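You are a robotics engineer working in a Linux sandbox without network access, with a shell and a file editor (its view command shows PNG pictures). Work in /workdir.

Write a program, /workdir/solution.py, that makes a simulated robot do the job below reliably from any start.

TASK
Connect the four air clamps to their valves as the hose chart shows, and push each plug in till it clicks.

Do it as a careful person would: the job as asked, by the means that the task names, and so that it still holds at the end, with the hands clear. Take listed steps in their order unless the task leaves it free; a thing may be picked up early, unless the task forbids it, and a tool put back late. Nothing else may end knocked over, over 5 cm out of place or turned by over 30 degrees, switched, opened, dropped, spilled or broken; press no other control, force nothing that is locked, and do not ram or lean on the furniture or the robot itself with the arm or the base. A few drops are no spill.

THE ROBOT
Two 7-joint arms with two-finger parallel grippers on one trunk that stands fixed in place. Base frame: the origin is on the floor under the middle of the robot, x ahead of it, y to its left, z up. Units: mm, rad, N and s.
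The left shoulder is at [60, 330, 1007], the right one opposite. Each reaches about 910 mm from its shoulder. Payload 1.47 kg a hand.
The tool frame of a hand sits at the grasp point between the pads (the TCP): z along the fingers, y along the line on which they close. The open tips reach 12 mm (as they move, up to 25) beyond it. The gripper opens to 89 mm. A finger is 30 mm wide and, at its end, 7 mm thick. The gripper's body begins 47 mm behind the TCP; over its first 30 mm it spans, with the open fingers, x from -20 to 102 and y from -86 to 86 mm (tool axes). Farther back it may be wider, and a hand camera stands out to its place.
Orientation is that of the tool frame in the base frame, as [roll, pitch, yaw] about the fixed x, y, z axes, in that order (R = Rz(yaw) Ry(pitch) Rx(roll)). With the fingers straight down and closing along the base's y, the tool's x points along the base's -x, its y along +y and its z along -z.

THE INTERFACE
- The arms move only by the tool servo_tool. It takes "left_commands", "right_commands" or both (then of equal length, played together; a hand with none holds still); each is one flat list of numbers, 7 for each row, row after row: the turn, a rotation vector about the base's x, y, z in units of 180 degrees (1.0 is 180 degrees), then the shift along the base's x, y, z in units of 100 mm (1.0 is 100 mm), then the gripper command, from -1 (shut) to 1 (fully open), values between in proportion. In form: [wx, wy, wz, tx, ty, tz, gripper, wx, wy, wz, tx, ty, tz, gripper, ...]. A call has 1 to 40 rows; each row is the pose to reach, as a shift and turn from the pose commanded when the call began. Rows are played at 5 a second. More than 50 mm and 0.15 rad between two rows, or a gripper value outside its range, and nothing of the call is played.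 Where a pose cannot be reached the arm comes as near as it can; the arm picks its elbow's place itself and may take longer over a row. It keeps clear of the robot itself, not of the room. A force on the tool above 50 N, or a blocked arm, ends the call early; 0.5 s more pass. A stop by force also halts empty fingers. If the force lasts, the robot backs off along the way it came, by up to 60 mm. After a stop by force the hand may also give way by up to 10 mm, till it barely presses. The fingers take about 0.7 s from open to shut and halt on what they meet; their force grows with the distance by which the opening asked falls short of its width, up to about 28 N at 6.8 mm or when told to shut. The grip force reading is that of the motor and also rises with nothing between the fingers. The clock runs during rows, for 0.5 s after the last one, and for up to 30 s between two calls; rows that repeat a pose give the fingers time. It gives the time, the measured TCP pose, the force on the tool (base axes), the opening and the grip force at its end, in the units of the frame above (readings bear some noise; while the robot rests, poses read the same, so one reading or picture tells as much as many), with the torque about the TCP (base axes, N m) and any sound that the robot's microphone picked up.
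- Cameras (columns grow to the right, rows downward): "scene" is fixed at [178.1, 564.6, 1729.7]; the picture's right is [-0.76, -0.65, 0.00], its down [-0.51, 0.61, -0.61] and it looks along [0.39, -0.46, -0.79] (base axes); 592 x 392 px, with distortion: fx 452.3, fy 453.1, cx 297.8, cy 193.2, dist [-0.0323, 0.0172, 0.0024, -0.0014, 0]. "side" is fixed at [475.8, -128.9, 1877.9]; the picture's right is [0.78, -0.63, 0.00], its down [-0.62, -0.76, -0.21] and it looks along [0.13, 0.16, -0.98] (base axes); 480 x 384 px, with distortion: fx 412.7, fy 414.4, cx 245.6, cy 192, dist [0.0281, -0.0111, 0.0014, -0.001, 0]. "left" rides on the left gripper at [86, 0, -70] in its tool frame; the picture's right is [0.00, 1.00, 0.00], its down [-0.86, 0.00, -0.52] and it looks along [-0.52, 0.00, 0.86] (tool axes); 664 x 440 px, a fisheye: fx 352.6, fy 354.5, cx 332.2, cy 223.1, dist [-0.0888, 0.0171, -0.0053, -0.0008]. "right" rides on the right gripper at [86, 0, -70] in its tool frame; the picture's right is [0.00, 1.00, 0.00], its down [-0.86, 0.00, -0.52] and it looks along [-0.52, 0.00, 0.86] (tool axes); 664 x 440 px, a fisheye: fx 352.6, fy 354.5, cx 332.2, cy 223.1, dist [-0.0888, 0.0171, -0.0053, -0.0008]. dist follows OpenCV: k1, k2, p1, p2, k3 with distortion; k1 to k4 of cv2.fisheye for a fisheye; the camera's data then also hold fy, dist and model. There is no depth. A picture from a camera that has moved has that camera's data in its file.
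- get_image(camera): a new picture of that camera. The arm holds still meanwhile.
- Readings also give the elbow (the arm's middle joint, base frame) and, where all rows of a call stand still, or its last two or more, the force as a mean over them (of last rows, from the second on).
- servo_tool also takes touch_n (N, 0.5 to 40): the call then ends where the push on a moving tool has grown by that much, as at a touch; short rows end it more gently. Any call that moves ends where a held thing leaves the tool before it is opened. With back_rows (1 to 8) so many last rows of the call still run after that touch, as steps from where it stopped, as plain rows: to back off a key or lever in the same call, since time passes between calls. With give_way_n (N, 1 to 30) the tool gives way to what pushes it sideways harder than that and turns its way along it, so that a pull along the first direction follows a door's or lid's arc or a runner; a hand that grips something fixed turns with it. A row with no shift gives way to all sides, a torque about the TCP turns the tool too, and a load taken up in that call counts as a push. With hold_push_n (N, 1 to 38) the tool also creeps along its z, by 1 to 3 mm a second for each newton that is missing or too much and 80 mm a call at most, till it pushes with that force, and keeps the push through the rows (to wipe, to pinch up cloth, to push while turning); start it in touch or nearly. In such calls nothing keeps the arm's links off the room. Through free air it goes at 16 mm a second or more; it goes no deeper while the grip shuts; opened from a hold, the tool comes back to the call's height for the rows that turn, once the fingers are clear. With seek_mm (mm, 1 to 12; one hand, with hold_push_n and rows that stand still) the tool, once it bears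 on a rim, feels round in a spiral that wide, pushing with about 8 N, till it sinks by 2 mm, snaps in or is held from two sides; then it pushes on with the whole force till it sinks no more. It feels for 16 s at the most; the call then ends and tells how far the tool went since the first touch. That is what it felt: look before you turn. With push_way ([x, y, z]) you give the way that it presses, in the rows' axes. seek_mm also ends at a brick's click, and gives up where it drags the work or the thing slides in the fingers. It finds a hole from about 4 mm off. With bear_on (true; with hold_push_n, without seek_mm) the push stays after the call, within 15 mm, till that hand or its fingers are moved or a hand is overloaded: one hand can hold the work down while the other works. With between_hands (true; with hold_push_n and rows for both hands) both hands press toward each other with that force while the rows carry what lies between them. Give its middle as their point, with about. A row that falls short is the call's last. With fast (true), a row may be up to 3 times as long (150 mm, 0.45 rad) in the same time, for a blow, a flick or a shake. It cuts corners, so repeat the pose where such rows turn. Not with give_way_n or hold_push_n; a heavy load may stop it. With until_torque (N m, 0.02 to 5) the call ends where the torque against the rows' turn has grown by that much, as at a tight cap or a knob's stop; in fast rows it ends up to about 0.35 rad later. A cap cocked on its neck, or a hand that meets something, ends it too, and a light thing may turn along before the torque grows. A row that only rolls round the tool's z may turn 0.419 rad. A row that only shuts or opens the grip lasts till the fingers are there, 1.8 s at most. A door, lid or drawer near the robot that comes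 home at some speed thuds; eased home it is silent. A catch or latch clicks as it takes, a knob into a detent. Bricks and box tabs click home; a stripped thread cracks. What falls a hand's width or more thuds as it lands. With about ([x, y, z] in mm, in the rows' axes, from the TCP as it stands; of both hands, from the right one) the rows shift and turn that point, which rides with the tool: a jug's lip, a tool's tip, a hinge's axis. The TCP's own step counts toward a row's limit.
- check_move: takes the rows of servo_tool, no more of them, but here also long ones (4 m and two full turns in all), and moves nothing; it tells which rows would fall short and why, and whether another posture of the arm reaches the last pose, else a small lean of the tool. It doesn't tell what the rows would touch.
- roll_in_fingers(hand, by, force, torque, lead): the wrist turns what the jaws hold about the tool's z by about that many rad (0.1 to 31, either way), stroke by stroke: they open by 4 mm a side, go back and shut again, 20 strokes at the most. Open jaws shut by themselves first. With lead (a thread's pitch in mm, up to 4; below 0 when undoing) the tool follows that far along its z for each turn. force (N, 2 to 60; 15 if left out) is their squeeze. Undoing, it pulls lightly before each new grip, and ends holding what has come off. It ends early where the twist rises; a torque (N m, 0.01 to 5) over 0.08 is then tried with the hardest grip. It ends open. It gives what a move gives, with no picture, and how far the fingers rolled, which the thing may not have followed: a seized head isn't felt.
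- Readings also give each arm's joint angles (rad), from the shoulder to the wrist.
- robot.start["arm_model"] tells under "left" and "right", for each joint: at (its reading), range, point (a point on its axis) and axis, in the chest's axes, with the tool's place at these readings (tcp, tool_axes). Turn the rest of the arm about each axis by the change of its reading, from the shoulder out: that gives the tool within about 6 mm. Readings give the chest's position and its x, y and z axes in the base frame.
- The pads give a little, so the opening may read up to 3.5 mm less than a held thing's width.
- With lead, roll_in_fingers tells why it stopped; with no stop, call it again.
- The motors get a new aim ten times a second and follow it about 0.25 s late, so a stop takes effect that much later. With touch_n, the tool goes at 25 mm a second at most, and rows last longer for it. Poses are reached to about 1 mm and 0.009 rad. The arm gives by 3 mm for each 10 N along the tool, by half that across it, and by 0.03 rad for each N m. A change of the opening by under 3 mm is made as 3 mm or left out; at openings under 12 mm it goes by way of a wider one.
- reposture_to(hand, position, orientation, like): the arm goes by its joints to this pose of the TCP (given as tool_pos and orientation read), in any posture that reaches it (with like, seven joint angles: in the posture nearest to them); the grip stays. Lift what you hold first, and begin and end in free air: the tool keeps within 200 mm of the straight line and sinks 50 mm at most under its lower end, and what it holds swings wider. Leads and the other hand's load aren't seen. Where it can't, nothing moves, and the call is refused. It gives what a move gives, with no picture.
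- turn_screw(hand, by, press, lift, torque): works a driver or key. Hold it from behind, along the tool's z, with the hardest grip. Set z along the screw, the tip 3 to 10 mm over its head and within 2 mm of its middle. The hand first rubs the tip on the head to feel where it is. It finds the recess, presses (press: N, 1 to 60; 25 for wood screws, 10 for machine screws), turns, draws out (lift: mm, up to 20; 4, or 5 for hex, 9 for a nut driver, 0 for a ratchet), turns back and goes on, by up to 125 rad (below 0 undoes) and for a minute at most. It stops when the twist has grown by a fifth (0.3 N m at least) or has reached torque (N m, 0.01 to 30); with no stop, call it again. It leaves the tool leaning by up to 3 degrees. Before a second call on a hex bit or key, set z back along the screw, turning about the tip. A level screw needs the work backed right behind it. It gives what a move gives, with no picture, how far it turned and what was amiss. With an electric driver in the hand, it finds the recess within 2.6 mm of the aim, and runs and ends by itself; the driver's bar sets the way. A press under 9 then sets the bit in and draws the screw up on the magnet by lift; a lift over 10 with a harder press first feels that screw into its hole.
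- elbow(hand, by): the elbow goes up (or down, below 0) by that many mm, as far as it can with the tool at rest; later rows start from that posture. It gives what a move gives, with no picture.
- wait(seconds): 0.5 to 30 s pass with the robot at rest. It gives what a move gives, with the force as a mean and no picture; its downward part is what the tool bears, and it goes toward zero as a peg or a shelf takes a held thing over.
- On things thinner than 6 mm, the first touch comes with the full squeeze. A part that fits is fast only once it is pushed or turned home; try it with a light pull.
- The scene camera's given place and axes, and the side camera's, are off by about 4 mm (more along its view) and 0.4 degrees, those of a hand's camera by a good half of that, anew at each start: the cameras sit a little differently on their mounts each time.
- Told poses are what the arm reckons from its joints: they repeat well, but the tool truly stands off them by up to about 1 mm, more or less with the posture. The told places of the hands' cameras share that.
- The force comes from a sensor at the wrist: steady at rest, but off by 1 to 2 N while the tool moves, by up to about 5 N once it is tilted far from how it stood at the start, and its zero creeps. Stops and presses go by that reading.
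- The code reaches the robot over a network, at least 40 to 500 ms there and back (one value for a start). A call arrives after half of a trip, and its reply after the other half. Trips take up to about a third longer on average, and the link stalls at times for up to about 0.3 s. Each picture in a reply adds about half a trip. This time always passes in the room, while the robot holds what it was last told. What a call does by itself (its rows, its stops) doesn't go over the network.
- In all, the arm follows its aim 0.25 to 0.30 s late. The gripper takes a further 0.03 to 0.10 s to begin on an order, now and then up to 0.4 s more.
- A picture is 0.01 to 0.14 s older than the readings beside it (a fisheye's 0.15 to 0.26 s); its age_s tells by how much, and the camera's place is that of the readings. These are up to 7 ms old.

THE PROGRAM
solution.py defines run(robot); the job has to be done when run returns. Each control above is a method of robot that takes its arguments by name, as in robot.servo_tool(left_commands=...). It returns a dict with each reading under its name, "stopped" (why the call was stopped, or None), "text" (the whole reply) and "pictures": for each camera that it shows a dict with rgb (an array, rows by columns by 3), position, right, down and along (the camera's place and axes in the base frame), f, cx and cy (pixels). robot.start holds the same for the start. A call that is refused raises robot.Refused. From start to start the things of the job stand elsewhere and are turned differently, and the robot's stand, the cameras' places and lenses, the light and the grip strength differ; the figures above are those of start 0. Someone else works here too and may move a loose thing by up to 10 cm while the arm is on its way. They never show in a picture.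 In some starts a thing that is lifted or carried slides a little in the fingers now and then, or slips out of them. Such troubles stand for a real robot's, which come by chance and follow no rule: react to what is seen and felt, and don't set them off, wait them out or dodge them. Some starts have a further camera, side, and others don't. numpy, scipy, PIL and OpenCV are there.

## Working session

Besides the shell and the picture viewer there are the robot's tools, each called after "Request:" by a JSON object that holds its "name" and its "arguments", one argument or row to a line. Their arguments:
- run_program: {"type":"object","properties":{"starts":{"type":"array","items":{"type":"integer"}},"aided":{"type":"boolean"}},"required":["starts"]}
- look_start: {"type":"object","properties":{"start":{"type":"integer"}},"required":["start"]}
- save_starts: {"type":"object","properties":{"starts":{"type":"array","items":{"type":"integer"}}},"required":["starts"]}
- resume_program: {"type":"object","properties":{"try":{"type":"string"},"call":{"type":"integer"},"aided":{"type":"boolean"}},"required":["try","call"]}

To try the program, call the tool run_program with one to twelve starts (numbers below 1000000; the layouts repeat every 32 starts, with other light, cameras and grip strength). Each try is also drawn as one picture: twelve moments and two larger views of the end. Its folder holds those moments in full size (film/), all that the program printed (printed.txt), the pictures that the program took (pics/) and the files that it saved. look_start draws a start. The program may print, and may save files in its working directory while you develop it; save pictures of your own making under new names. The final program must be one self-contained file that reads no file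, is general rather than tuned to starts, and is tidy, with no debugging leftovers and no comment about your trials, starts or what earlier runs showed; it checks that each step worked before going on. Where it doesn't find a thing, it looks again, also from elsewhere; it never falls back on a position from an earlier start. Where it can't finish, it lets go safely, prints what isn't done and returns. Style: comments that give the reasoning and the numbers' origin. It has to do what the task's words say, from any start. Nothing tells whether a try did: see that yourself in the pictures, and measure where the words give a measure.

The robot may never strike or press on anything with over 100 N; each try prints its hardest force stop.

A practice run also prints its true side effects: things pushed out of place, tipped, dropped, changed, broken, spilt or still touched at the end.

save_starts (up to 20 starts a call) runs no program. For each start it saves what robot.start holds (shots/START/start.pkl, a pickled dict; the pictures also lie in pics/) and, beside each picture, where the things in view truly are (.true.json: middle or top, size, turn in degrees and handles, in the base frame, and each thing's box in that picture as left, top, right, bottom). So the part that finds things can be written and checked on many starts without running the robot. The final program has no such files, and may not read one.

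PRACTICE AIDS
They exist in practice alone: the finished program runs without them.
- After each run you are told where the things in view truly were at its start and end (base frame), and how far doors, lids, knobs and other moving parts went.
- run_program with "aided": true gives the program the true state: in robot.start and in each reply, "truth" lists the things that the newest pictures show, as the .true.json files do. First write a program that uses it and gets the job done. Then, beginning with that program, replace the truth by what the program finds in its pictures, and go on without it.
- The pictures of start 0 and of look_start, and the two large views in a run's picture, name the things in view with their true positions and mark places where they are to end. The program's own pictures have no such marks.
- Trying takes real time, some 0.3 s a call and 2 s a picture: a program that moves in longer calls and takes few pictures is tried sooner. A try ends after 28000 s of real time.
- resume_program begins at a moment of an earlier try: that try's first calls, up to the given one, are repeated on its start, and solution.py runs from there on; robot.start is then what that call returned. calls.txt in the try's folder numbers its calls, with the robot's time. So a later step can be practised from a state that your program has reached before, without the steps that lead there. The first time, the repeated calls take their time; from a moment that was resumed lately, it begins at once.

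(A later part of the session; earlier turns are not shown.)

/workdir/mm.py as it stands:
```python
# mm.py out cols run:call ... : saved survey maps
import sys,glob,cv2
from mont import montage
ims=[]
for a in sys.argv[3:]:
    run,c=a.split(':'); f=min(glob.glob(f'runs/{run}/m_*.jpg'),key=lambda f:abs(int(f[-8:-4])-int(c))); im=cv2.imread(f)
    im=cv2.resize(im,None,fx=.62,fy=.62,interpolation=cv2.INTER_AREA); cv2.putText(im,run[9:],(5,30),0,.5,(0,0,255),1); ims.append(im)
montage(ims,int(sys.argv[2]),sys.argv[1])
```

```bash
cd /workdir && cat src/i_job.py
```

```text
# ------------------------------------------------------------------- the job

# Shifts of the survey's eye (ahead, outward, up), for another look after a setback.
VIEWPOINTS = ((0, 0, 0), (-70, 40, -40), (30, -50, -50))
# Headings (degrees) to lay a towed plug in. A far one that points at the robot cannot be turned to the first ones.
STAGING_ANGLES = ((90, 60, 30, 0), (120,), (150,))
PATIENCE = 24               # steps without a new plug home before the job is given up; untangling takes several


def clutter(bench, plug):
    """How much of other hoses and plugs lies where the fingers take a plug, 0 to 1.

    A hose along the fingers' way reads 1, one across it 0.2, and one over the plug thrice that.
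    """
    pose, paint = np.r_[plug.neck[:2], plug.angle], np.maximum(*bench.colour.values())
    return max(weight * bench.spots(image, pose, lattice(np.arange(3, 20), (side,)))
               for image, sides, weight in ((paint, range(-18, 19, 2), 1), (paint, (0,), 3),
                                            (bench.steel, (-17, -14, 14, 17), 1))
               for side in sides)


def is_free(bench, plug):
    """Whether a plug can be taken as it lies.

    A hose across the first 70 mm of its own would be caught between that and the fingers, and come along.
    """
    return clutter(bench, plug) < 0.4 and bench.uncovered(plug) > 70


def is_covered(bench, own):
    """Whether the hose with these plugs lies under another one, which it would then take along."""
    return any(bench.uncovered(plug) < HOSE_LENGTH for plug in own)


def awkwardness(bench, plug, own, side):
    """How likely trouble is if a hose, whose plugs are own, is taken by this plug; 0 for a hose that lies alone."""
    # A hose that bends outward from its port stays as it is laid; the other way it springs about.
    springy = side * bench.fold(plug) > 0
    return (12 * clutter(bench, plug) + 6 * max(clutter(bench, p) for p in own) + 8 * (not is_free(bench, plug))
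            + 4 * (2 - len(own)) + 6 * is_covered(bench, own) + 4 * springy)


def hoses(bench, plugs):
    """The plugs of one colour in groups, as the hoses most likely join them."""
    costs = {(i, j): bench.pair_cost(plugs[i], plugs[j]) for i, j in itertools.combinations(range(len(plugs)), 2)}
    choices = [pairs for count in range(3) for pairs in itertools.combinations(costs, count)
               if len({i for pair in pairs for i in pair}) == 2 * count]
    best = min(choices, key=lambda pairs: sum(costs[pair] - 24 for pair in pairs))
    groups = [[plugs[i] for i in pair] for pair in best]
    # False finds score under 0.45.
    return groups + [[p] for p in plugs if p.score > 0.45 and not any(p in group for group in groups)]


def free_end(bench, plugs, anchor, spare):
    """The plug whose hose comes from the anchor, or None.

    Taking a plug of the colour's other hose would join the wrong ports, so a choice also
    has to account for that hose, whose plugs were last seen as spare. Costs are as in a trace.
    """
    def moved(plug):
        return min([8] + [plug.distance(old) / 5 for old in spare])

    def rest_cost(rest):
        ways = [(24 if spare else 0, ())]
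        if spare:
            ways += [(14 + moved(p), (p,)) for p in rest]
            ways += [((moved(a) + moved(b) + bench.pair_cost(a, b)) / 2, (a, b)) for a, b in itertools.combinations(rest, 2)]
        return min(cost + 15 * sum(p.score > 0.45 and p not in used for p in rest) for cost, used in ways)

    options = [(10 + rest_cost(plugs), 0, None)]
    for plug in plugs:
        if plug.score > 0.35 and np.linalg.norm(plug.neck - anchor) < HOSE_LENGTH + 20:
            cost = 6 * (1 - plug.score) + 8 - moved(plug) + bench.anchor_cost(plug, anchor) / 2
            options.append((cost + rest_cost([p for p in plugs if p is not plug]), len(options), plug))
    return min(options)[2]


class Job:
    def __init__(self, robot):
        self.room = Room()
        self.hands = {name: Hand(robot, name, self.room) for name in ("left", "right")}
        self.busy = self.hands["right"]
        self.links = []     # (hand, outer port, inner port), in the order of work
        self.spare = {}     # for a hand and a colour, the plugs of the hose not yet taken
        self.laid = {}      # for an outer port, the directions that its hose was laid in so far
        self.setbacks = 0
        self.tows = 0

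    def use(self, hand):
        """Gives the bench to one hand at a time."""
        if hand is not self.busy:
            self.busy.park()
            self.busy = hand

    def begin(self, hand, bench, links):
        """Takes the easiest hose for one of the links and plugs it into the outer port."""
        planner, plugs, options = Planner(hand, self.room), bench.plugs(), []
        for link in links:
            mine = [p for p in plugs if p.colour == link[0][2]][:5]
            # A plug in the outermost port would stand in the way of the hose from the one beside it.
            outermost = link[0][2] == ("blue" if hand.side > 0 else "yellow")
            for own in hoses(bench, mine):
                lanes = list(itertools.islice(planner.lanes(bench, link, own), 3))
                errands, spare = [lane.errand for lane in lanes], [p for p in mine if p not in own and p.score > 0.45]
                for plug in own if lanes else []:
                    plan = planner.grasp(plug, errands[0])
                    cost = (awkwardness(bench, plug, own, hand.side) + (1.5 * plan[0].crosswise if plan else 5)
                            + np.linalg.norm(plug.neck - errands[0].mouth) / 100 + 3 * outermost + lanes[0].crowding / 4)
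                    # A hose that has got onto the plate comes first, before others are plugged in over it.
                    options.append((not bench.leads_onto_plate(plug), cost, len(options), plug, own, errands, spare))
        for *_, plug, own, errands, spare in sorted(options):
            self.spare[hand, plug.colour] = spare
            if self.start(hand, bench, plug, own, errands):
                return
        raise Setback("no hose was found within reach and with room to lay it out")

    def start(self, hand, bench, plug, own, errands):
        """Brings a loose hose's plug to its port, or else tows it to a better place; tells whether it could."""
        planner = Planner(hand, self.room)

        def stage(angles, way):
            return self.tow(hand, bench, plug, planner.staging_spots(bench, plug, own, errands[0], angles, way), way)

        # Drawn by its plug, a covered hose hooks the other one; taken at a great skew, a plug sits badly in the fingers.
        if not is_covered(bench, own) and self.bring(hand, bench, plug, errands, (PLAIN, SKEWED)):
            return True
        if self.tows == 0 and stage(STAGING_ANGLES[0], FOLDED) or self.bring(hand, bench, plug, errands):
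            return True
        # A way that has not helped twice gives place to the next.
        ways = np.roll([FOLDED, HUNG, LOW] if bench.leads_onto_plate(plug) else [FOLDED, LOW, HUNG], -(self.tows // 2))
        return any(stage(angles, way) for angles, way in itertools.product(STAGING_ANGLES, ways))

    def finish(self, hand, bench, link):
        """Plugs in the second end of a hose that has its first in one of the link's ports."""
        planner, colour = Planner(hand, self.room), link[0][2]
        plugs = [p for p in bench.plugs() if p.colour == colour]
        plug = None
        if link[0] in self.room.filled:
            plug = free_end(bench, plugs, hand.plate.mouth(link[0]), self.spare[hand, colour])
            if not plug and not self.setbacks:
                raise Setback("a hose's second plug is not in sight")
        if plug and self.bring(hand, bench, plug, [Errand(hand, link[1], link[0])]):
            return
        lanes = list(itertools.islice(planner.lanes(bench, link, [plug] if plug else []), 6))
        # The hose springs back from any other way than straight out from its port.
        spots = [lane.spot for lane in lanes if plug and lane.spot.distance(plug) > 35]
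        if self.tows + self.setbacks < 2 and self.tow(hand, bench, plug, spots, LOW):
            return
        # Wherever the free end has got to, the plugged one can be found: start from that again.
        port = link[0] if link[0] in self.room.filled else link[1]
        # Laid in the same direction as before, the hose would land as before.
        used = self.laid.get(link[0], [])
        for errand, _, _ in sorted(lanes, key=lambda lane: sum(abs(lane.errand.outward - angle) < 0.14 for angle in used)):
            plan = planner.unplugging(port, errand)
            if plan:
                grasp, pose, route, yaw = plan
                hand.unplug(pose, grasp.plug.angle, port)
                self.deliver(hand, grasp, route, yaw, errand)
                return
        raise Setback("a hose's second plug is out of reach")

    def bring(self, hand, bench, plug, errands, grasps=(PLAIN, SKEWED, STRAINED, AWKWARD)):
        """Does one of the errands with a plug if it can be taken where it lies; tells whether it could."""
        planner = Planner(hand, self.room)
        for ways, errand in itertools.product(grasps, errands if is_free(bench, plug) else []):
            plan = planner.grasp(plug, errand, [way for way in ways if Grasp(plug, hand.plate.bench, *way).has_room(bench)])
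            if plan:
                grasp = hand.pick(plan[0])
                yaw = plan[1] + wrap(plug.angle - grasp.found.angle)
                self.deliver(hand, grasp, errand.route(grasp, yaw), yaw, errand)
                return True
        return False

    def deliver(self, hand, grasp, route, yaw, errand):
        hand.insert(grasp, route, grasp.plug.angle + yaw, errand.port)
        self.tows = 0
        if errand.outward is not None:
            self.laid.setdefault(errand.port, []).append(errand.outward)

    def tow(self, hand, bench, plug, spots, way):
        """Tows a plug to one of the spots, if the arm can; tells whether it could."""
        plan = Planner(hand, self.room).tow(bench, plug, spots, way)
        if plan:
            self.tows += 1
            hand.tow(*plan)
        return bool(plan)

    def check_ports(self):
        """Strikes off the plugged ports that are seen to be open."""
        hand = self.busy
        hand.forget("pop")
        scores = plugged(hand.port_views(hand.plate.centre), hand.plate)
        self.room.filled -= {port for port, score in zip(PORTS, scores) if score < -0.2}

    def step(self):
        """Does the next thing that the ports' state asks for."""
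        todo = sorted((l for l in self.links if not self.room.filled >= set(l[1:])),
                      key=lambda l: -len(self.room.filled & set(l[1:])))
        hand, outer, inner = todo[0]
        self.use(hand)
        bench = hand.survey(VIEWPOINTS[self.setbacks % len(VIEWPOINTS)])
        if self.room.filled & {outer, inner}:
            self.finish(hand, bench, (outer, inner))
        else:
            self.begin(hand, bench, [l[1:] for l in todo if l[1][:2] == outer[:2]])

    def share_out(self, clamps):
        """Gives each arm the two valves and clamps nearer to it, and sets the order of work.

        Links that end at an inner valve come first: their hoses are the ones that others sag onto.
        """
        pairs = sorted(enumerate(clamps), key=sum)
        for hand, share in ((self.hands["left"], pairs[:2]), (self.hands["right"], pairs[2:])):
            for valve, clamp in share:
                outer, inner = sorted([("valve", valve), ("clamp", clamp)], key=lambda block: hand.side * block[1])
                self.links += [(hand, (*outer, colour), (*inner, colour)) for colour in COLOURS]
        # The arm that is farther from the plate begins: it needs the most room for its hand.
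        nearer = np.sign(self.room.plate.centre[1])
        self.links.sort(key=lambda link: (link[1][0], nearer * link[0].side * (1 if link[1][0] == "clamp" else -1)))

    def prepare(self):
        for hand in self.hands.values():
            if hand.plate is None:
                self.use(hand)
                hand.find_plate()
        self.share_out(self.busy.read_chart())

    def work(self):
        most, idle = 0, 0
        while len(self.room.filled) < len(PORTS) and idle < PATIENCE:
            try:
                if not self.links:
                    self.prepare()
                # A pop is a plug coming out of its port.
                if self.busy.heard("pop"):
                    self.check_ports()
                self.step()
                self.setbacks = 0
                if len(self.room.filled) == len(PORTS):
                    self.check_ports()
            except Setback as setback:
                print("trying again:", setback)
                self.setbacks += 1
                self.busy.set_opening(GRASP_OPENING)
            idle = 0 if len(self.room.filled) > most else idle + 1
            most = max(most, len(self.room.filled))

    def leave(self):
        """Takes both hands clear and tells what is not done."""
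        for hand in self.hands.values():
            try:
                hand.set_opening(max(hand.opening, GRASP_OPENING))
                if hand is self.busy:
                    hand.park()
            except Setback as setback:
                print("not parked:", setback)
        missing = [f"{row} {block + 1} {colour}" for row, block, colour in PORTS
                   if (row, block, colour) not in self.room.filled]
        if missing:
            print("not done, no plug in:", ", ".join(missing))


def run(robot):
    job = Job(robot)
    try:
        job.work()
    except Setback as setback:
        print("giving up:", setback)
    job.leave()
```

Request:
{"name": "run_program", "arguments": {
  "starts": [230,235,248,231,239,224,229,240,241,251,254,233]
}}

```text
start 230: the program ran to its end; ended at 2032 s after 1219 calls; force stops 0; side effects: none; picture: runs/045_start230/film.png
truly, at the start (base frame, mm): blue hose middle [580.0, 416.0, 743.0]; blue hose plug middle [607.0, 312.0, 746.0], turned 94.0 degrees; blue hose plug middle [569.0, 309.0, 746.0], turned 94.0 degrees; yellow hose middle [614.0, -338.0, 744.0]; yellow hose plug middle [598.0, -235.0, 746.0], turned -166.0 degrees; yellow hose plug middle [562.0, -242.0, 746.0], turned 175.0 degrees; blue hose middle [674.0, -369.0, 745.0]; blue hose plug middle [688.0, -261.0, 746.0], turned -46.0 degrees; blue hose plug middle [666.0, -268.0, 746.0], turned -88.0 degrees; yellow hose middle [698.0, 351.0, 743.0]; yellow hose plug middle [694.0, 244.0, 746.0], turned 77.0 degrees; yellow hose plug middle [657.0, 252.0, 746.0], turned 77.0 degrees; blue hose middle [865.0, 275.0, 743.0]; blue hose plug middle [850.0, 169.0, 746.0], turned 141.0 degrees; blue hose plug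 middle [814.0, 180.0, 746.0], turned 145.0 degrees; yellow hose middle [713.0, -357.0, 744.0]
truly, at the end (base frame, mm): blue hose middle [699.0, 94.0, 812.0]; blue hose plug middle [625.0, 168.0, 806.0], turned -177.0 degrees; blue hose plug middle [712.0, 8.0, 806.0], turned 129.0 degrees; yellow hose middle [685.0, -30.0, 817.0]; yellow hose plug middle [624.0, -108.0, 806.0], turned -27.0 degrees; yellow hose plug middle [712.0, 52.0, 806.0], turned 26.0 degrees; blue hose middle [683.0, -22.0, 895.0]; blue hose plug middle [712.0, -72.0, 806.0], turned -17.0 degrees; blue hose plug middle [625.0, 8.0, 806.0], turned 54.0 degrees; yellow hose middle [707.0, 65.0, 814.0]; yellow hose plug middle [625.0, 132.0, 806.0], turned -180.0 degrees; yellow hose plug middle [712.0, -28.0, 806.0], turned 132.0 degrees; blue hose middle [708.0, 87.0, 844.0]; blue hose plug middle [712.0, 168.0, 806.0], turned -176.0 degrees; blue hose plug middle [625.0, 88.0, 806.0], turned 96.0 degrees; yellow hose middle [707.0, -36.0, 835.0]
end t=2032 real=2491 calls=1219

start 235: the program ran to its end; ended at 1686 s after 1179 calls; force stops 0; side effects: none; picture: runs/045_start235/film.png
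truly, at the start (base frame, mm): blue hose middle [642.0, 200.0, 743.0]; blue hose plug middle [621.0, 94.0, 746.0], turned 69.0 degrees; blue hose plug middle [586.0, 108.0, 746.0], turned 68.0 degrees; yellow hose middle [608.0, -488.0, 744.0]; yellow hose plug middle [627.0, -387.0, 746.0], turned -56.0 degrees; yellow hose plug middle [589.0, -379.0, 746.0], turned 50.0 degrees; blue hose middle [660.0, -509.0, 745.0]; blue hose plug middle [701.0, -406.0, 746.0], turned 141.0 degrees; blue hose plug middle [663.0, -406.0, 746.0], turned -9.0 degrees; yellow hose middle [777.0, 88.0, 743.0]; yellow hose plug middle [822.0, -4.0, 746.0], turned 110.0 degrees; yellow hose plug middle [785.0, -15.0, 746.0], turned 32.0 degrees; blue hose middle [769.0, 279.0, 743.0]; blue hose plug middle [761.0, 172.0, 746.0], turned 91.0 degrees; blue hose plug middle [724.0, 181.0, 746.0], turned 75.0 degrees; yellow hose middle [747.0, -438.0, 744.0]
truly, at the end (base frame, mm): blue hose middle [671.0, -64.0, 818.0]; blue hose plug middle [624.0, 18.0, 806.0], turned -173.0 degrees; blue hose plug middle [712.0, -142.0, 806.0], turned 127.0 degrees; yellow hose middle [702.0, -185.0, 812.0]; yellow hose plug middle [625.0, -258.0, 806.0], turned -3.0 degrees; yellow hose plug middle [712.0, -98.0, 806.0], turned 53.0 degrees; blue hose middle [703.0, -158.0, 817.0]; blue hose plug middle [624.0, -222.0, 806.0], turned -6.0 degrees; blue hose plug middle [712.0, -62.0, 806.0], turned 54.0 degrees; yellow hose middle [693.0, -89.0, 820.0]; yellow hose plug middle [625.0, -18.0, 806.0], turned -173.0 degrees; yellow hose plug middle [712.0, -178.0, 806.0], turned 156.0 degrees; blue hose middle [666.0, 29.0, 836.0]; blue hose plug middle [712.0, 18.0, 806.0], turned -139.0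 degrees; blue hose plug middle [625.0, -62.0, 806.0], turned 105.0 degrees; yellow hose middle [645.0, -273.0, 843.0]
trying again: the fingers shut to 0.0 mm, which is not the plug alone
trying again: the fingers shut to 0.0 mm, which is not one hose
end t=1686 real=2168 calls=1179

start 248: the program ran to its end; ended at 1699 s after 1268 calls; force stops 0; side effects: none; picture: runs/045_start248/film.png
truly, at the start (base frame, mm): blue hose middle [558.0, 364.0, 743.0]; blue hose plug middle [592.0, 262.0, 746.0], turned 98.0 degrees; blue hose plug middle [554.0, 257.0, 746.0], turned 98.0 degrees; yellow hose middle [625.0, -300.0, 744.0]; yellow hose plug middle [611.0, -195.0, 746.0], turned -167.0 degrees; yellow hose plug middle [579.0, -203.0, 746.0], turned -180.0 degrees; blue hose middle [683.0, -343.0, 744.0]; blue hose plug middle [696.0, -230.0, 746.0], turned 88.0 degrees; blue hose plug middle [668.0, -248.0, 746.0], turned -97.0 degrees; yellow hose middle [653.0, 349.0, 743.0]; yellow hose plug middle [680.0, 245.0, 746.0], turned 94.0 degrees; yellow hose plug middle [642.0, 243.0, 746.0], turned 94.0 degrees; blue hose middle [741.0, 363.0, 743.0]; blue hose plug middle [772.0, 260.0, 746.0], turned 97.0 degrees; blue hose plug middle [734.0, 256.0, 746.0], turned 96.0 degrees; yellow hose middle [742.0, -351.0, 743.0]
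truly, at the end (base frame, mm): blue hose middle [701.0, 95.0, 812.0]; blue hose plug middle [625.0, 168.0, 806.0], turned -172.0 degrees; blue hose plug middle [712.0, 8.0, 806.0], turned 134.0 degrees; yellow hose middle [685.0, -41.0, 813.0]; yellow hose plug middle [624.0, -108.0, 806.0], turned -11.0 degrees; yellow hose plug middle [712.0, 52.0, 806.0], turned 59.0 degrees; blue hose middle [680.0, 1.0, 821.0]; blue hose plug middle [624.0, -72.0, 806.0], turned -13.0 degrees; blue hose plug middle [712.0, 88.0, 806.0], turned 27.0 degrees; yellow hose middle [707.0, 65.0, 816.0]; yellow hose plug middle [625.0, 132.0, 806.0], turned -170.0 degrees; yellow hose plug middle [712.0, -28.0, 806.0], turned 133.0 degrees; blue hose middle [710.0, 93.0, 845.0]; blue hose plug middle [712.0, 168.0, 806.0], turned -164.0 degrees; blue hose plug middle [625.0, 88.0, 806.0], turned 128.0 degrees; yellow hose middle [694.0, -45.0, 887.0]
end t=1699 real=2084 calls=1268

start 231: the program ran to its end; ended at 1990 s after 1260 calls; force stops 0; side effects: none; picture: runs/045_start231/film.png
truly, at the start (base frame, mm): blue hose middle [527.0, 230.0, 743.0]; blue hose plug middle [567.0, 130.0, 746.0], turned 102.0 degrees; blue hose plug middle [529.0, 122.0, 746.0], turned 101.0 degrees; yellow hose middle [604.0, -479.0, 745.0]; yellow hose plug middle [565.0, -377.0, 746.0], turned 30.0 degrees; yellow hose plug middle [551.0, -392.0, 746.0], turned 45.0 degrees; blue hose middle [646.0, -488.0, 743.0]; blue hose plug middle [675.0, -387.0, 746.0], turned 77.0 degrees; blue hose plug middle [646.0, -381.0, 746.0], turned 91.0 degrees; yellow hose middle [710.0, 254.0, 743.0]; yellow hose plug middle [704.0, 147.0, 746.0], turned 76.0 degrees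; yellow hose plug middle [667.0, 155.0, 746.0], turned 76.0 degrees; blue hose middle [773.0, 209.0, 743.0]; blue hose plug middle [782.0, 102.0, 746.0], turned 84.0 degrees; blue hose plug middle [744.0, 106.0, 746.0], turned 84.0 degrees; yellow hose middle [705.0, -495.0, 743.0]
truly, at the end (base frame, mm): blue hose middle [680.0, -58.0, 811.0]; blue hose plug middle [624.0, 18.0, 806.0], turned -177.0 degrees; blue hose plug middle [712.0, -142.0, 806.0], turned 125.0 degrees; yellow hose middle [710.0, -211.0, 869.0]; yellow hose plug middle [712.0, -258.0, 806.0], turned -14.0 degrees; yellow hose plug middle [624.0, -178.0, 806.0], turned 56.0 degrees; blue hose middle [697.0, -155.0, 884.0]; blue hose plug middle [712.0, -222.0, 806.0], turned -14.0 degrees; blue hose plug middle [625.0, -142.0, 806.0], turned 47.0 degrees; yellow hose middle [691.0, -91.0, 822.0]; yellow hose plug middle [624.0, -18.0, 806.0], turned -171.0 degrees; yellow hose plug middle [712.0, -178.0, 806.0], turned 125.0 degrees; blue hose middle [689.0, -62.0, 838.0]; blue hose plug middle [712.0, 17.0, 806.0], turned -139.0 degrees; blue hose plug middle [625.0, -62.0, 806.0], turned 97.0 degrees; yellow hose middle [689.0, -189.0, 823.0]
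trying again: a hose's second plug is not in sight
end t=1990 real=2325 calls=1260

start 239: the program ran to its end; ended at 1922 s after 1321 calls; force stops 0; side effects: none; picture: runs/045_start239/film.png
truly, at the start (base frame, mm): blue hose middle [577.0, 333.0, 743.0]; blue hose plug middle [564.0, 226.0, 746.0], turned 73.0 degrees; blue hose plug middle [528.0, 237.0, 746.0], turned 73.0 degrees; yellow hose middle [609.0, -375.0, 743.0]; yellow hose plug middle [598.0, -275.0, 746.0], turned 24.0 degrees; yellow hose plug middle [564.0, -272.0, 746.0], turned 35.0 degrees; blue hose middle [657.0, -367.0, 743.0]; blue hose plug middle [690.0, -260.0, 746.0], turned 125.0 degrees; blue hose plug middle [653.0, -265.0, 746.0], turned -164.0 degrees; yellow hose middle [695.0, 330.0, 743.0]; yellow hose plug middle [690.0, 223.0, 746.0], turned 77.0 degrees; yellow hose plug middle [652.0, 232.0, 746.0], turned 77.0 degrees; blue hose middle [830.0, 220.0, 743.0]; blue hose plug middle [823.0, 113.0, 746.0], turned 61.0 degrees; blue hose plug middle [786.0, 122.0, 746.0], turned 63.0 degrees; yellow hose middle [807.0, -273.0, 746.0]
truly, at the end (base frame, mm): blue hose middle [687.0, 37.0, 814.0]; blue hose plug middle [625.0, 118.0, 806.0], turned -171.0 degrees; blue hose plug middle [712.0, -42.0, 806.0], turned 126.0 degrees; yellow hose middle [699.0, -101.0, 820.0]; yellow hose plug middle [625.0, -158.0, 806.0], turned 162.0 degrees; yellow hose plug middle [712.0, 2.0, 806.0], turned 30.0 degrees; blue hose middle [688.0, -50.0, 850.0]; blue hose plug middle [624.0, -123.0, 806.0], turned -1.0 degrees; blue hose plug middle [712.0, 38.0, 806.0], turned 26.0 degrees; yellow hose middle [671.0, -2.0, 808.0]; yellow hose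 plug middle [624.0, 82.0, 806.0], turned -174.0 degrees; yellow hose plug middle [712.0, -78.0, 806.0], turned 139.0 degrees; blue hose middle [715.0, 72.0, 873.0]; blue hose plug middle [712.0, 118.0, 806.0], turned -166.0 degrees; blue hose plug middle [625.0, 38.0, 806.0], turned 125.0 degrees; yellow hose middle [634.0, -156.0, 825.0]
end t=1922 real=2534 calls=1321

start 224: the program ran to its end; ended at 1834 s after 1293 calls; force stops 0; side effects: none; picture: runs/045_start224/film.png
truly, at the start (base frame, mm): blue hose middle [618.0, 442.0, 743.0]; blue hose plug middle [582.0, 342.0, 746.0], turned 105.0 degrees; blue hose plug middle [548.0, 360.0, 746.0], turned 52.0 degrees; yellow hose middle [549.0, -259.0, 743.0]; yellow hose plug middle [571.0, -154.0, 746.0], turned 88.0 degrees; yellow hose plug middle [533.0, -153.0, 746.0], turned 88.0 degrees; blue hose middle [664.0, -245.0, 743.0]; blue hose plug middle [660.0, -138.0, 746.0], turned 102.0 degrees; blue hose plug middle [623.0, -146.0, 746.0], turned 102.0 degrees; yellow hose middle [721.0, 461.0, 744.0]; yellow hose plug middle [724.0, 357.0, 746.0], turned -84.0 degrees; yellow hose plug middle [683.0, 364.0, 746.0], turned -109.0 degrees; blue hose middle [836.0, 311.0, 743.0]; blue hose plug middle [817.0, 205.0, 746.0], turned 3.0 degrees; blue hose plug middle [781.0, 219.0, 746.0], turned 41.0 degrees; yellow hose middle [833.0, -189.0, 743.0]
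truly, at the end (base frame, mm): blue hose middle [697.0, 143.0, 809.0]; blue hose plug middle [624.0, 218.0, 807.0], turned -155.0 degrees; blue hose plug middle [712.0, 57.0, 806.0], turned 153.0 degrees; yellow hose middle [672.0, 26.0, 816.0]; yellow hose plug middle [624.0, -58.0, 806.0], turned -6.0 degrees; yellow hose plug middle [712.0, 102.0, 806.0], turned 50.0 degrees; blue hose middle [684.0, 61.0, 807.0]; blue hose plug middle [624.0, -22.0, 806.0], turned -6.0 degrees; blue hose plug middle [712.0, 138.0, 806.0], turned 70.0 degrees; yellow hose middle [703.0, 119.0, 812.0]; yellow hose plug middle [712.0, 22.0, 806.0], turned -49.0 degrees; yellow hose plug middle [625.0, 181.0, 806.0], turned 30.0 degrees; blue hose middle [719.0, 162.0, 835.0]; blue hose plug middle [625.0, 138.0, 806.0], turned -114.0 degrees; blue hose plug middle [712.0, 218.0, 806.0], turned 158.0 degrees; yellow hose middle [687.0, -58.0, 846.0]
trying again: the plug did not go in
trying again: the fingers shut to 0.0 mm, which is not one hose
trying again: a hose's second plug is not in sight
end t=1834 real=2440 calls=1293

start 229: the program ran to its end; ended at 1616 s after 1157 calls; force stops 0; side effects: none; picture: runs/045_start229/film.png
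truly, at the start (base frame, mm): blue hose middle [610.0, 324.0, 743.0]; blue hose plug middle [617.0, 217.0, 746.0], turned 84.0 degrees; blue hose plug middle [580.0, 222.0, 746.0], turned 83.0 degrees; yellow hose middle [518.0, -333.0, 743.0]; yellow hose plug middle [558.0, -234.0, 746.0], turned 78.0 degrees; yellow hose plug middle [521.0, -226.0, 746.0], turned 78.0 degrees; blue hose middle [657.0, -397.0, 743.0]; blue hose plug middle [682.0, -294.0, 746.0], turned 87.0 degrees; blue hose plug middle [644.0, -291.0, 746.0], turned 86.0 degrees; yellow hose middle [755.0, 219.0, 743.0]; yellow hose plug middle [825.0, 138.0, 746.0], turned 101.0 degrees; yellow hose plug middle [792.0, 119.0, 746.0], turned 82.0 degrees; blue hose middle [717.0, 321.0, 744.0]; blue hose plug middle [756.0, 222.0, 746.0], turned -78.0 degrees; blue hose plug middle [723.0, 214.0, 746.0], turned -80.0 degrees; yellow hose middle [770.0, -346.0, 743.0]
truly, at the end (base frame, mm): blue hose middle [680.0, 36.0, 823.0]; blue hose plug middle [624.0, 118.0, 806.0], turned -175.0 degrees; blue hose plug middle [712.0, -42.0, 806.0], turned 127.0 degrees; yellow hose middle [696.0, -87.0, 818.0]; yellow hose plug middle [624.0, -159.0, 807.0], turned -7.0 degrees; yellow hose plug middle [712.0, 2.0, 806.0], turned 50.0 degrees; blue hose middle [672.0, -38.0, 809.0]; blue hose plug middle [625.0, -123.0, 806.0], turned 24.0 degrees; blue hose plug middle [712.0, 38.0, 806.0], turned 53.0 degrees; yellow hose middle [655.0, 86.0, 858.0]; yellow hose plug middle [712.0, 82.0, 806.0], turned 163.0 degrees; yellow hose plug middle [625.0, 2.0, 806.0], turned 124.0 degrees; blue hose middle [703.0, 40.0, 851.0]; blue hose plug middle [712.0, 118.0, 806.0], turned -163.0 degrees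; blue hose plug middle [625.0, 38.0, 806.0], turned 123.0 degrees; yellow hose middle [703.0, -81.0, 852.0]
trying again: the fingers shut to 13.6 mm, which is not the plug alone
end t=1616 real=2031 calls=1157

start 240: the program ran to its end; ended at 2050 s after 1267 calls; force stops 0; side effects: none; picture: runs/045_start240/film.png
truly, at the start (base frame, mm): blue hose middle [550.0, 325.0, 743.0]; blue hose plug middle [579.0, 221.0, 746.0], turned 95.0 degrees; blue hose plug middle [541.0, 218.0, 746.0], turned 95.0 degrees; yellow hose middle [555.0, -375.0, 743.0]; yellow hose plug middle [562.0, -268.0, 746.0], turned 96.0 degrees; yellow hose plug middle [524.0, -272.0, 746.0], turned 96.0 degrees; blue hose middle [657.0, -372.0, 743.0]; blue hose plug middle [702.0, -275.0, 746.0], turned 75.0 degrees; blue hose plug middle [665.0, -266.0, 746.0], turned 75.0 degrees; yellow hose middle [664.0, 306.0, 743.0]; yellow hose plug middle [664.0, 198.0, 746.0], turned 79.0 degrees; yellow hose plug middle [627.0, 205.0, 746.0], turned 79.0 degrees; blue hose middle [814.0, 203.0, 743.0]; blue hose plug middle [814.0, 93.0, 746.0], turned 86.0 degrees; blue hose plug middle [781.0, 113.0, 746.0], turned 39.0 degrees; yellow hose middle [791.0, -225.0, 743.0]
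truly, at the end (base frame, mm): blue hose middle [695.0, 46.0, 813.0]; blue hose plug middle [625.0, 118.0, 806.0], turned -150.0 degrees; blue hose plug middle [712.0, -42.0, 806.0], turned 132.0 degrees; yellow hose middle [698.0, -87.0, 819.0]; yellow hose plug middle [624.0, -158.0, 806.0], turned -33.0 degrees; yellow hose plug middle [712.0, 2.0, 806.0], turned 42.0 degrees; blue hose middle [691.0, -53.0, 824.0]; blue hose plug middle [624.0, -122.0, 806.0], turned 3.0 degrees; blue hose plug middle [712.0, 38.0, 806.0], turned 30.0 degrees; yellow hose middle [705.0, 10.0, 823.0]; yellow hose plug middle [625.0, 82.0, 806.0], turned -168.0 degrees; yellow hose plug middle [712.0, -78.0, 806.0], turned 125.0 degrees; blue hose middle [643.0, 111.0, 833.0]; blue hose plug middle [712.0, 118.0, 806.0], turned 163.0 degrees; blue hose plug middle [625.0, 38.0, 806.0], turned -145.0 degrees; yellow hose middle [710.0, -115.0, 841.0]
end t=2050 real=2416 calls=1267

start 241: the program ran to its end; ended at 1514 s after 1106 calls; force stops 0; side effects: none; picture: runs/045_start241/film.png
truly, at the start (base frame, mm): blue hose middle [603.0, 318.0, 743.0]; blue hose plug middle [621.0, 212.0, 746.0], turned 90.0 degrees; blue hose plug middle [583.0, 213.0, 746.0], turned 89.0 degrees; yellow hose middle [566.0, -352.0, 743.0]; yellow hose plug middle [585.0, -247.0, 746.0], turned 89.0 degrees; yellow hose plug middle [547.0, -246.0, 746.0], turned 89.0 degrees; blue hose middle [671.0, -404.0, 743.0]; blue hose plug middle [698.0, -300.0, 746.0], turned 86.0 degrees; blue hose plug middle [660.0, -297.0, 746.0], turned 86.0 degrees; yellow hose middle [664.0, 335.0, 743.0]; yellow hose plug middle [699.0, 234.0, 746.0], turned 98.0 degrees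; yellow hose plug middle [661.0, 228.0, 746.0], turned 99.0 degrees; blue hose middle [840.0, 259.0, 744.0]; blue hose plug middle [841.0, 150.0, 746.0], turned 36.0 degrees; blue hose plug middle [805.0, 159.0, 746.0], turned 48.0 degrees; yellow hose middle [828.0, -278.0, 743.0]
truly, at the end (base frame, mm): blue hose middle [695.0, 45.0, 812.0]; blue hose plug middle [625.0, 118.0, 806.0], turned -147.0 degrees; blue hose plug middle [712.0, -42.0, 806.0], turned 130.0 degrees; yellow hose middle [697.0, -88.0, 815.0]; yellow hose plug middle [624.0, -158.0, 806.0], turned -14.0 degrees; yellow hose plug middle [712.0, 2.0, 806.0], turned 24.0 degrees; blue hose middle [703.0, -60.0, 817.0]; blue hose plug middle [624.0, -123.0, 806.0], turned -8.0 degrees; blue hose plug middle [712.0, 38.0, 806.0], turned 26.0 degrees; yellow hose middle [688.0, 2.0, 819.0]; yellow hose plug middle [624.0, 82.0, 806.0], turned -175.0 degrees; yellow hose plug middle [712.0, -79.0, 806.0], turned 129.0 degrees; blue hose middle [701.0, 41.0, 856.0]; blue hose plug middle [712.0, 118.0, 806.0], turned 164.0 degrees; blue hose plug middle [625.0, 38.0, 806.0], turned 110.0 degrees; yellow hose middle [711.0, -87.0, 847.0]
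trying again: the fingers shut to 7.5 mm, which is not one hose
end t=1514 real=1896 calls=1106

start 251: the program ran to its end; ended at 1958 s after 1323 calls; force stops 0; side effects: none; picture: runs/045_start251/film.png
truly, at the start (base frame, mm): blue hose middle [581.0, 346.0, 743.0]; blue hose plug middle [598.0, 240.0, 746.0], turned 89.0 degrees; blue hose plug middle [560.0, 241.0, 746.0], turned 88.0 degrees; yellow hose middle [603.0, -368.0, 743.0]; yellow hose plug middle [617.0, -261.0, 746.0], turned 92.0 degrees; yellow hose plug middle [580.0, -263.0, 746.0], turned 92.0 degrees; blue hose middle [843.0, -227.0, 743.0]; blue hose plug middle [836.0, -120.0, 746.0], turned 111.0 degrees; blue hose plug middle [799.0, -129.0, 746.0], turned 91.0 degrees; yellow hose middle [680.0, 319.0, 743.0]; yellow hose plug middle [690.0, 213.0, 746.0], turned 84.0 degrees; yellow hose plug middle [652.0, 216.0, 746.0], turned 85.0 degrees; blue hose middle [761.0, 374.0, 743.0]; blue hose plug middle [779.0, 268.0, 746.0], turned 89.0 degrees; blue hose plug middle [741.0, 269.0, 746.0], turned 89.0 degrees; yellow hose middle [731.0, -356.0, 743.0]
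truly, at the end (base frame, mm): blue hose middle [686.0, 37.0, 816.0]; blue hose plug middle [625.0, 118.0, 806.0], turned -173.0 degrees; blue hose plug middle [712.0, -42.0, 806.0], turned 128.0 degrees; yellow hose middle [696.0, -87.0, 816.0]; yellow hose plug middle [624.0, -159.0, 807.0], turned -6.0 degrees; yellow hose plug middle [712.0, 2.0, 806.0], turned 39.0 degrees; blue hose middle [701.0, -53.0, 877.0]; blue hose plug middle [712.0, -122.0, 806.0], turned -13.0 degrees; blue hose plug middle [625.0, -42.0, 806.0], turned 55.0 degrees; yellow hose middle [679.0, -3.0, 810.0]; yellow hose plug middle [625.0, 82.0, 806.0], turned -173.0 degrees; yellow hose plug middle [712.0, -78.0, 806.0], turned 138.0 degrees; blue hose middle [702.0, 48.0, 878.0]; blue hose plug middle [712.0, 118.0, 806.0], turned 166.0 degrees; blue hose plug middle [625.0, 38.0, 806.0], turned 125.0 degrees; yellow hose middle [694.0, -100.0, 840.0]
trying again: the fingers shut to 0.0 mm, which is not the plug alone
trying again: the fingers shut to 0.0 mm, which is not one hose
trying again: the left arm fell short of a pose (None)
end t=1958 real=2594 calls=1323

start 254: the program ran to its end; ended at 2070 s after 1239 calls; force stops 0; side effects: none; picture: runs/045_start254/film.png
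truly, at the start (base frame, mm): blue hose middle [629.0, 264.0, 744.0]; blue hose plug middle [589.0, 167.0, 746.0], turned 145.0 degrees; blue hose plug middle [575.0, 173.0, 746.0], turned 140.0 degrees; yellow hose middle [622.0, -401.0, 743.0]; yellow hose plug middle [626.0, -294.0, 746.0], turned 49.0 degrees; yellow hose plug middle [588.0, -299.0, 746.0], turned 98.0 degrees; blue hose middle [684.0, -413.0, 744.0]; blue hose plug middle [700.0, -308.0, 746.0], turned -42.0 degrees; blue hose plug middle [662.0, -308.0, 746.0], turned 31.0 degrees; yellow hose middle [675.0, 300.0, 743.0]; yellow hose plug middle [698.0, 193.0, 746.0], turned 68.0 degrees; yellow hose plug middle [666.0, 198.0, 746.0], turned 77.0 degrees; blue hose middle [747.0, 297.0, 743.0]; blue hose plug middle [770.0, 192.0, 746.0], turned 92.0 degrees; blue hose plug middle [732.0, 191.0, 746.0], turned 92.0 degrees; yellow hose middle [737.0, -396.0, 744.0]
truly, at the end (base frame, mm): blue hose middle [671.0, 60.0, 884.0]; blue hose plug middle [712.0, 68.0, 806.0], turned 162.0 degrees; blue hose plug middle [625.0, -12.0, 806.0], turned 126.0 degrees; yellow hose middle [694.0, -137.0, 813.0]; yellow hose plug middle [624.0, -209.0, 806.0], turned -24.0 degrees; yellow hose plug middle [712.0, -48.0, 806.0], turned 42.0 degrees; blue hose middle [713.0, -114.0, 856.0]; blue hose plug middle [712.0, -172.0, 806.0], turned -18.0 degrees; blue hose plug middle [624.0, -92.0, 806.0], turned 53.0 degrees; yellow hose middle [687.0, -52.0, 810.0]; yellow hose plug middle [624.0, 32.0, 807.0], turned -175.0 degrees; yellow hose plug middle [712.0, -128.0, 806.0], turned 127.0 degrees; blue hose middle [708.0, 8.0, 816.0]; blue hose plug middle [625.0, 68.0, 806.0], turned -156.0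 degrees; blue hose plug middle [712.0, -92.0, 806.0], turned 154.0 degrees; yellow hose middle [712.0, -142.0, 857.0]
trying again: a hose's second plug is not in sight
end t=2070 real=2369 calls=1239

start 233: the program ran to its end; ended at 1686 s after 1151 calls; force stops 0; side effects: none; picture: runs/045_start233/film.png
truly, at the start (base frame, mm): blue hose middle [624.0, 305.0, 743.0]; blue hose plug middle [623.0, 198.0, 746.0], turned 110.0 degrees; blue hose plug middle [586.0, 205.0, 746.0], turned 79.0 degrees; yellow hose middle [566.0, -338.0, 743.0]; yellow hose plug middle [625.0, -249.0, 746.0], turned 66.0 degrees; yellow hose plug middle [591.0, -233.0, 746.0], turned 66.0 degrees; blue hose middle [681.0, -363.0, 743.0]; blue hose plug middle [700.0, -258.0, 746.0], turned 98.0 degrees; blue hose plug middle [662.0, -258.0, 746.0], turned 75.0 degrees; yellow hose middle [663.0, 366.0, 744.0]; yellow hose plug middle [673.0, 260.0, 746.0], turned -121.0 degrees; yellow hose plug middle [644.0, 266.0, 746.0], turned -107.0 degrees; blue hose middle [737.0, 301.0, 743.0]; blue hose plug middle [769.0, 198.0, 746.0], turned 109.0 degrees; blue hose plug middle [731.0, 194.0, 746.0], turned 63.0 degrees; yellow hose middle [814.0, -280.0, 743.0]
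truly, at the end (base frame, mm): blue hose middle [680.0, 34.0, 823.0]; blue hose plug middle [624.0, 118.0, 807.0], turned -174.0 degrees; blue hose plug middle [712.0, -42.0, 806.0], turned 152.0 degrees; yellow hose middle [688.0, -89.0, 820.0]; yellow hose plug middle [624.0, -159.0, 806.0], turned -10.0 degrees; yellow hose plug middle [712.0, 2.0, 806.0], turned 26.0 degrees; blue hose middle [703.0, -57.0, 817.0]; blue hose plug middle [624.0, -122.0, 806.0], turned -12.0 degrees; blue hose plug middle [712.0, 38.0, 806.0], turned 48.0 degrees; yellow hose middle [700.0, 23.0, 811.0]; yellow hose plug middle [625.0, 81.0, 806.0], turned 24.0 degrees; yellow hose plug middle [712.0, -78.0, 806.0], turned 96.0 degrees; blue hose middle [704.0, 40.0, 853.0]; blue hose plug middle [712.0, 118.0, 806.0], turned -172.0 degrees; blue hose plug middle [625.0, 38.0, 806.0], turned 97.0 degrees; yellow hose middle [653.0, -175.0, 853.0]
end t=1686 real=2100 calls=1151
```

```bash
cd /workdir && ls runs/045_start230 | head -30 && cat rv.sh lg.py && cat runs/045_start230/printed.txt
```

```text
c_0069.jpg
c_0072.jpg
c_0148.jpg
c_0151.jpg
c_0220.jpg
c_0223.jpg
c_0285.jpg
c_0288.jpg
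c_0345.jpg
c_0348.jpg
c_0402.jpg
c_0405.jpg
c_0478.jpg
c_0481.jpg
c_0559.jpg
c_0562.jpg
c_0636.jpg
c_0639.jpg
c_0695.jpg
c_0698.jpg
c_0774.jpg
c_0777.jpg
c_0864.jpg
c_0867.jpg
c_0916.jpg
c_0919.jpg
c_1004.jpg
c_1007.jpg
c_1104.jpg
c_1107.jpg
#!/bin/bash
# rv.sh RUN: summary and all maps of a run
python3 lg.py $1 | cut -c1-200; python3 mm.py v/a.png 3 $(ls runs/$1/m_* | sed "s/.*m_0*\([0-9]*\).jpg/$1:\1/")
import sys,re
# compact log: one line per step
run=sys.argv[1]; t0=float(sys.argv[2]) if len(sys.argv)>2 else 0; t1=float(sys.argv[3]) if len(sys.argv)>3 else 1e9
out=[];cur=None
for l in open(f'runs/{run}/log.txt'):
    m=re.match(r' *([\d.]+) #(\d+) (.*)',l)
    if not m: out.append(l.rstrip()); continue
    t,c,r=float(m[1]),m[2],m[3].strip()
    if not t0<=t<=t1: continue
    if r.startswith('> begin') or r.startswith('> finish'):
        out.append('%4.0f #%s %s %s'%(t,c,r[2:3].upper(),r.split()[2])); continue
    if not out: out.append('')
    if r.startswith('< bring'):
        p=r.split(); s=' %s %s%s'%(p[4],p[5][2:].rstrip(')') if p[-1]=='False' else '','' if p[-1]=='True' else '-')
        if not out[-1].endswith(s): out[-1]+=s
    elif r.startswith('< free_end') and r.endswith('None'): out[-1]+=' fe=None'
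    elif r.startswith('< sight'):
        a,b=r.split()[-1].split('/'); b=float(b)
        if a=='?' or (b<-10 and abs(float(a))>2.5) or (b>-10 and not 4.5<b<7) : out[-1]+=' %s/%.0f'%(a,b)
    elif r.startswith('< inspect') and ')t' in r: out[-1]+=' '+r[r.index(')t')+1:]
    elif r.startswith('< press_home') and 'False' in r: out[-1]+=' NOTHOME'
    elif r.startswith('< seat') and 'None' in r: out[-1]+=' x'
    elif r.startswith('clutter'): p=r.split(); out[-1]+=(' c'+p[1])*(float(p[1])>.3)+(' u'+p[3])*(float(p[3])<200)
    elif r.startswith('errand'): out[-1]+=' >'+r.split()[1]+'/'+r.split()[5]+('s'+r.split()[7] if r.split()[7:] not in ([],['0'],['-0']) else '')+('f'+r.split()[3] if r.split()[3] not in ('175','185') else '')
    elif r.startswith('truez'): out[-1]+=' z'+r[7:-1].replace('.0','') if not re.search('80[5-7]',r) else ''
    elif r.startswith('> turn_round'): out[-1]+=' TURN'
    elif r.startswith('< plugged'): v=[float(x) for x in r[r.index('[')+1:-1].split()]; out[-1]+=' CHK(%d,%.1f)'%(sum(x>0 for x in v),min(v,key=abs))
    elif r.startswith('> regrip'): out[-1]+=' rg'
    elif r.startswith('> tow'): out[-1]+=' TOW'
    elif r.startswith('> unplug'): out[-1]+=' UNPLUG'
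    elif r.startswith('PRINT tr'): out[-1]+=' !'+r[24:62].replace('fingers shut to','shut').replace(', which is not','')
    elif r.startswith(('servo','repos','wait')):
        for w in ('pop','thud','crack','force','blocked','left the'):
            if w in r and 'as was asked' not in r: out[-1]+=' [%s#%s]'%(w,c)
last=None
for o in out:
    if o[10:]!=last: print(o)
    last=o[10:]
end t=2032 real=2491 calls=1219
```

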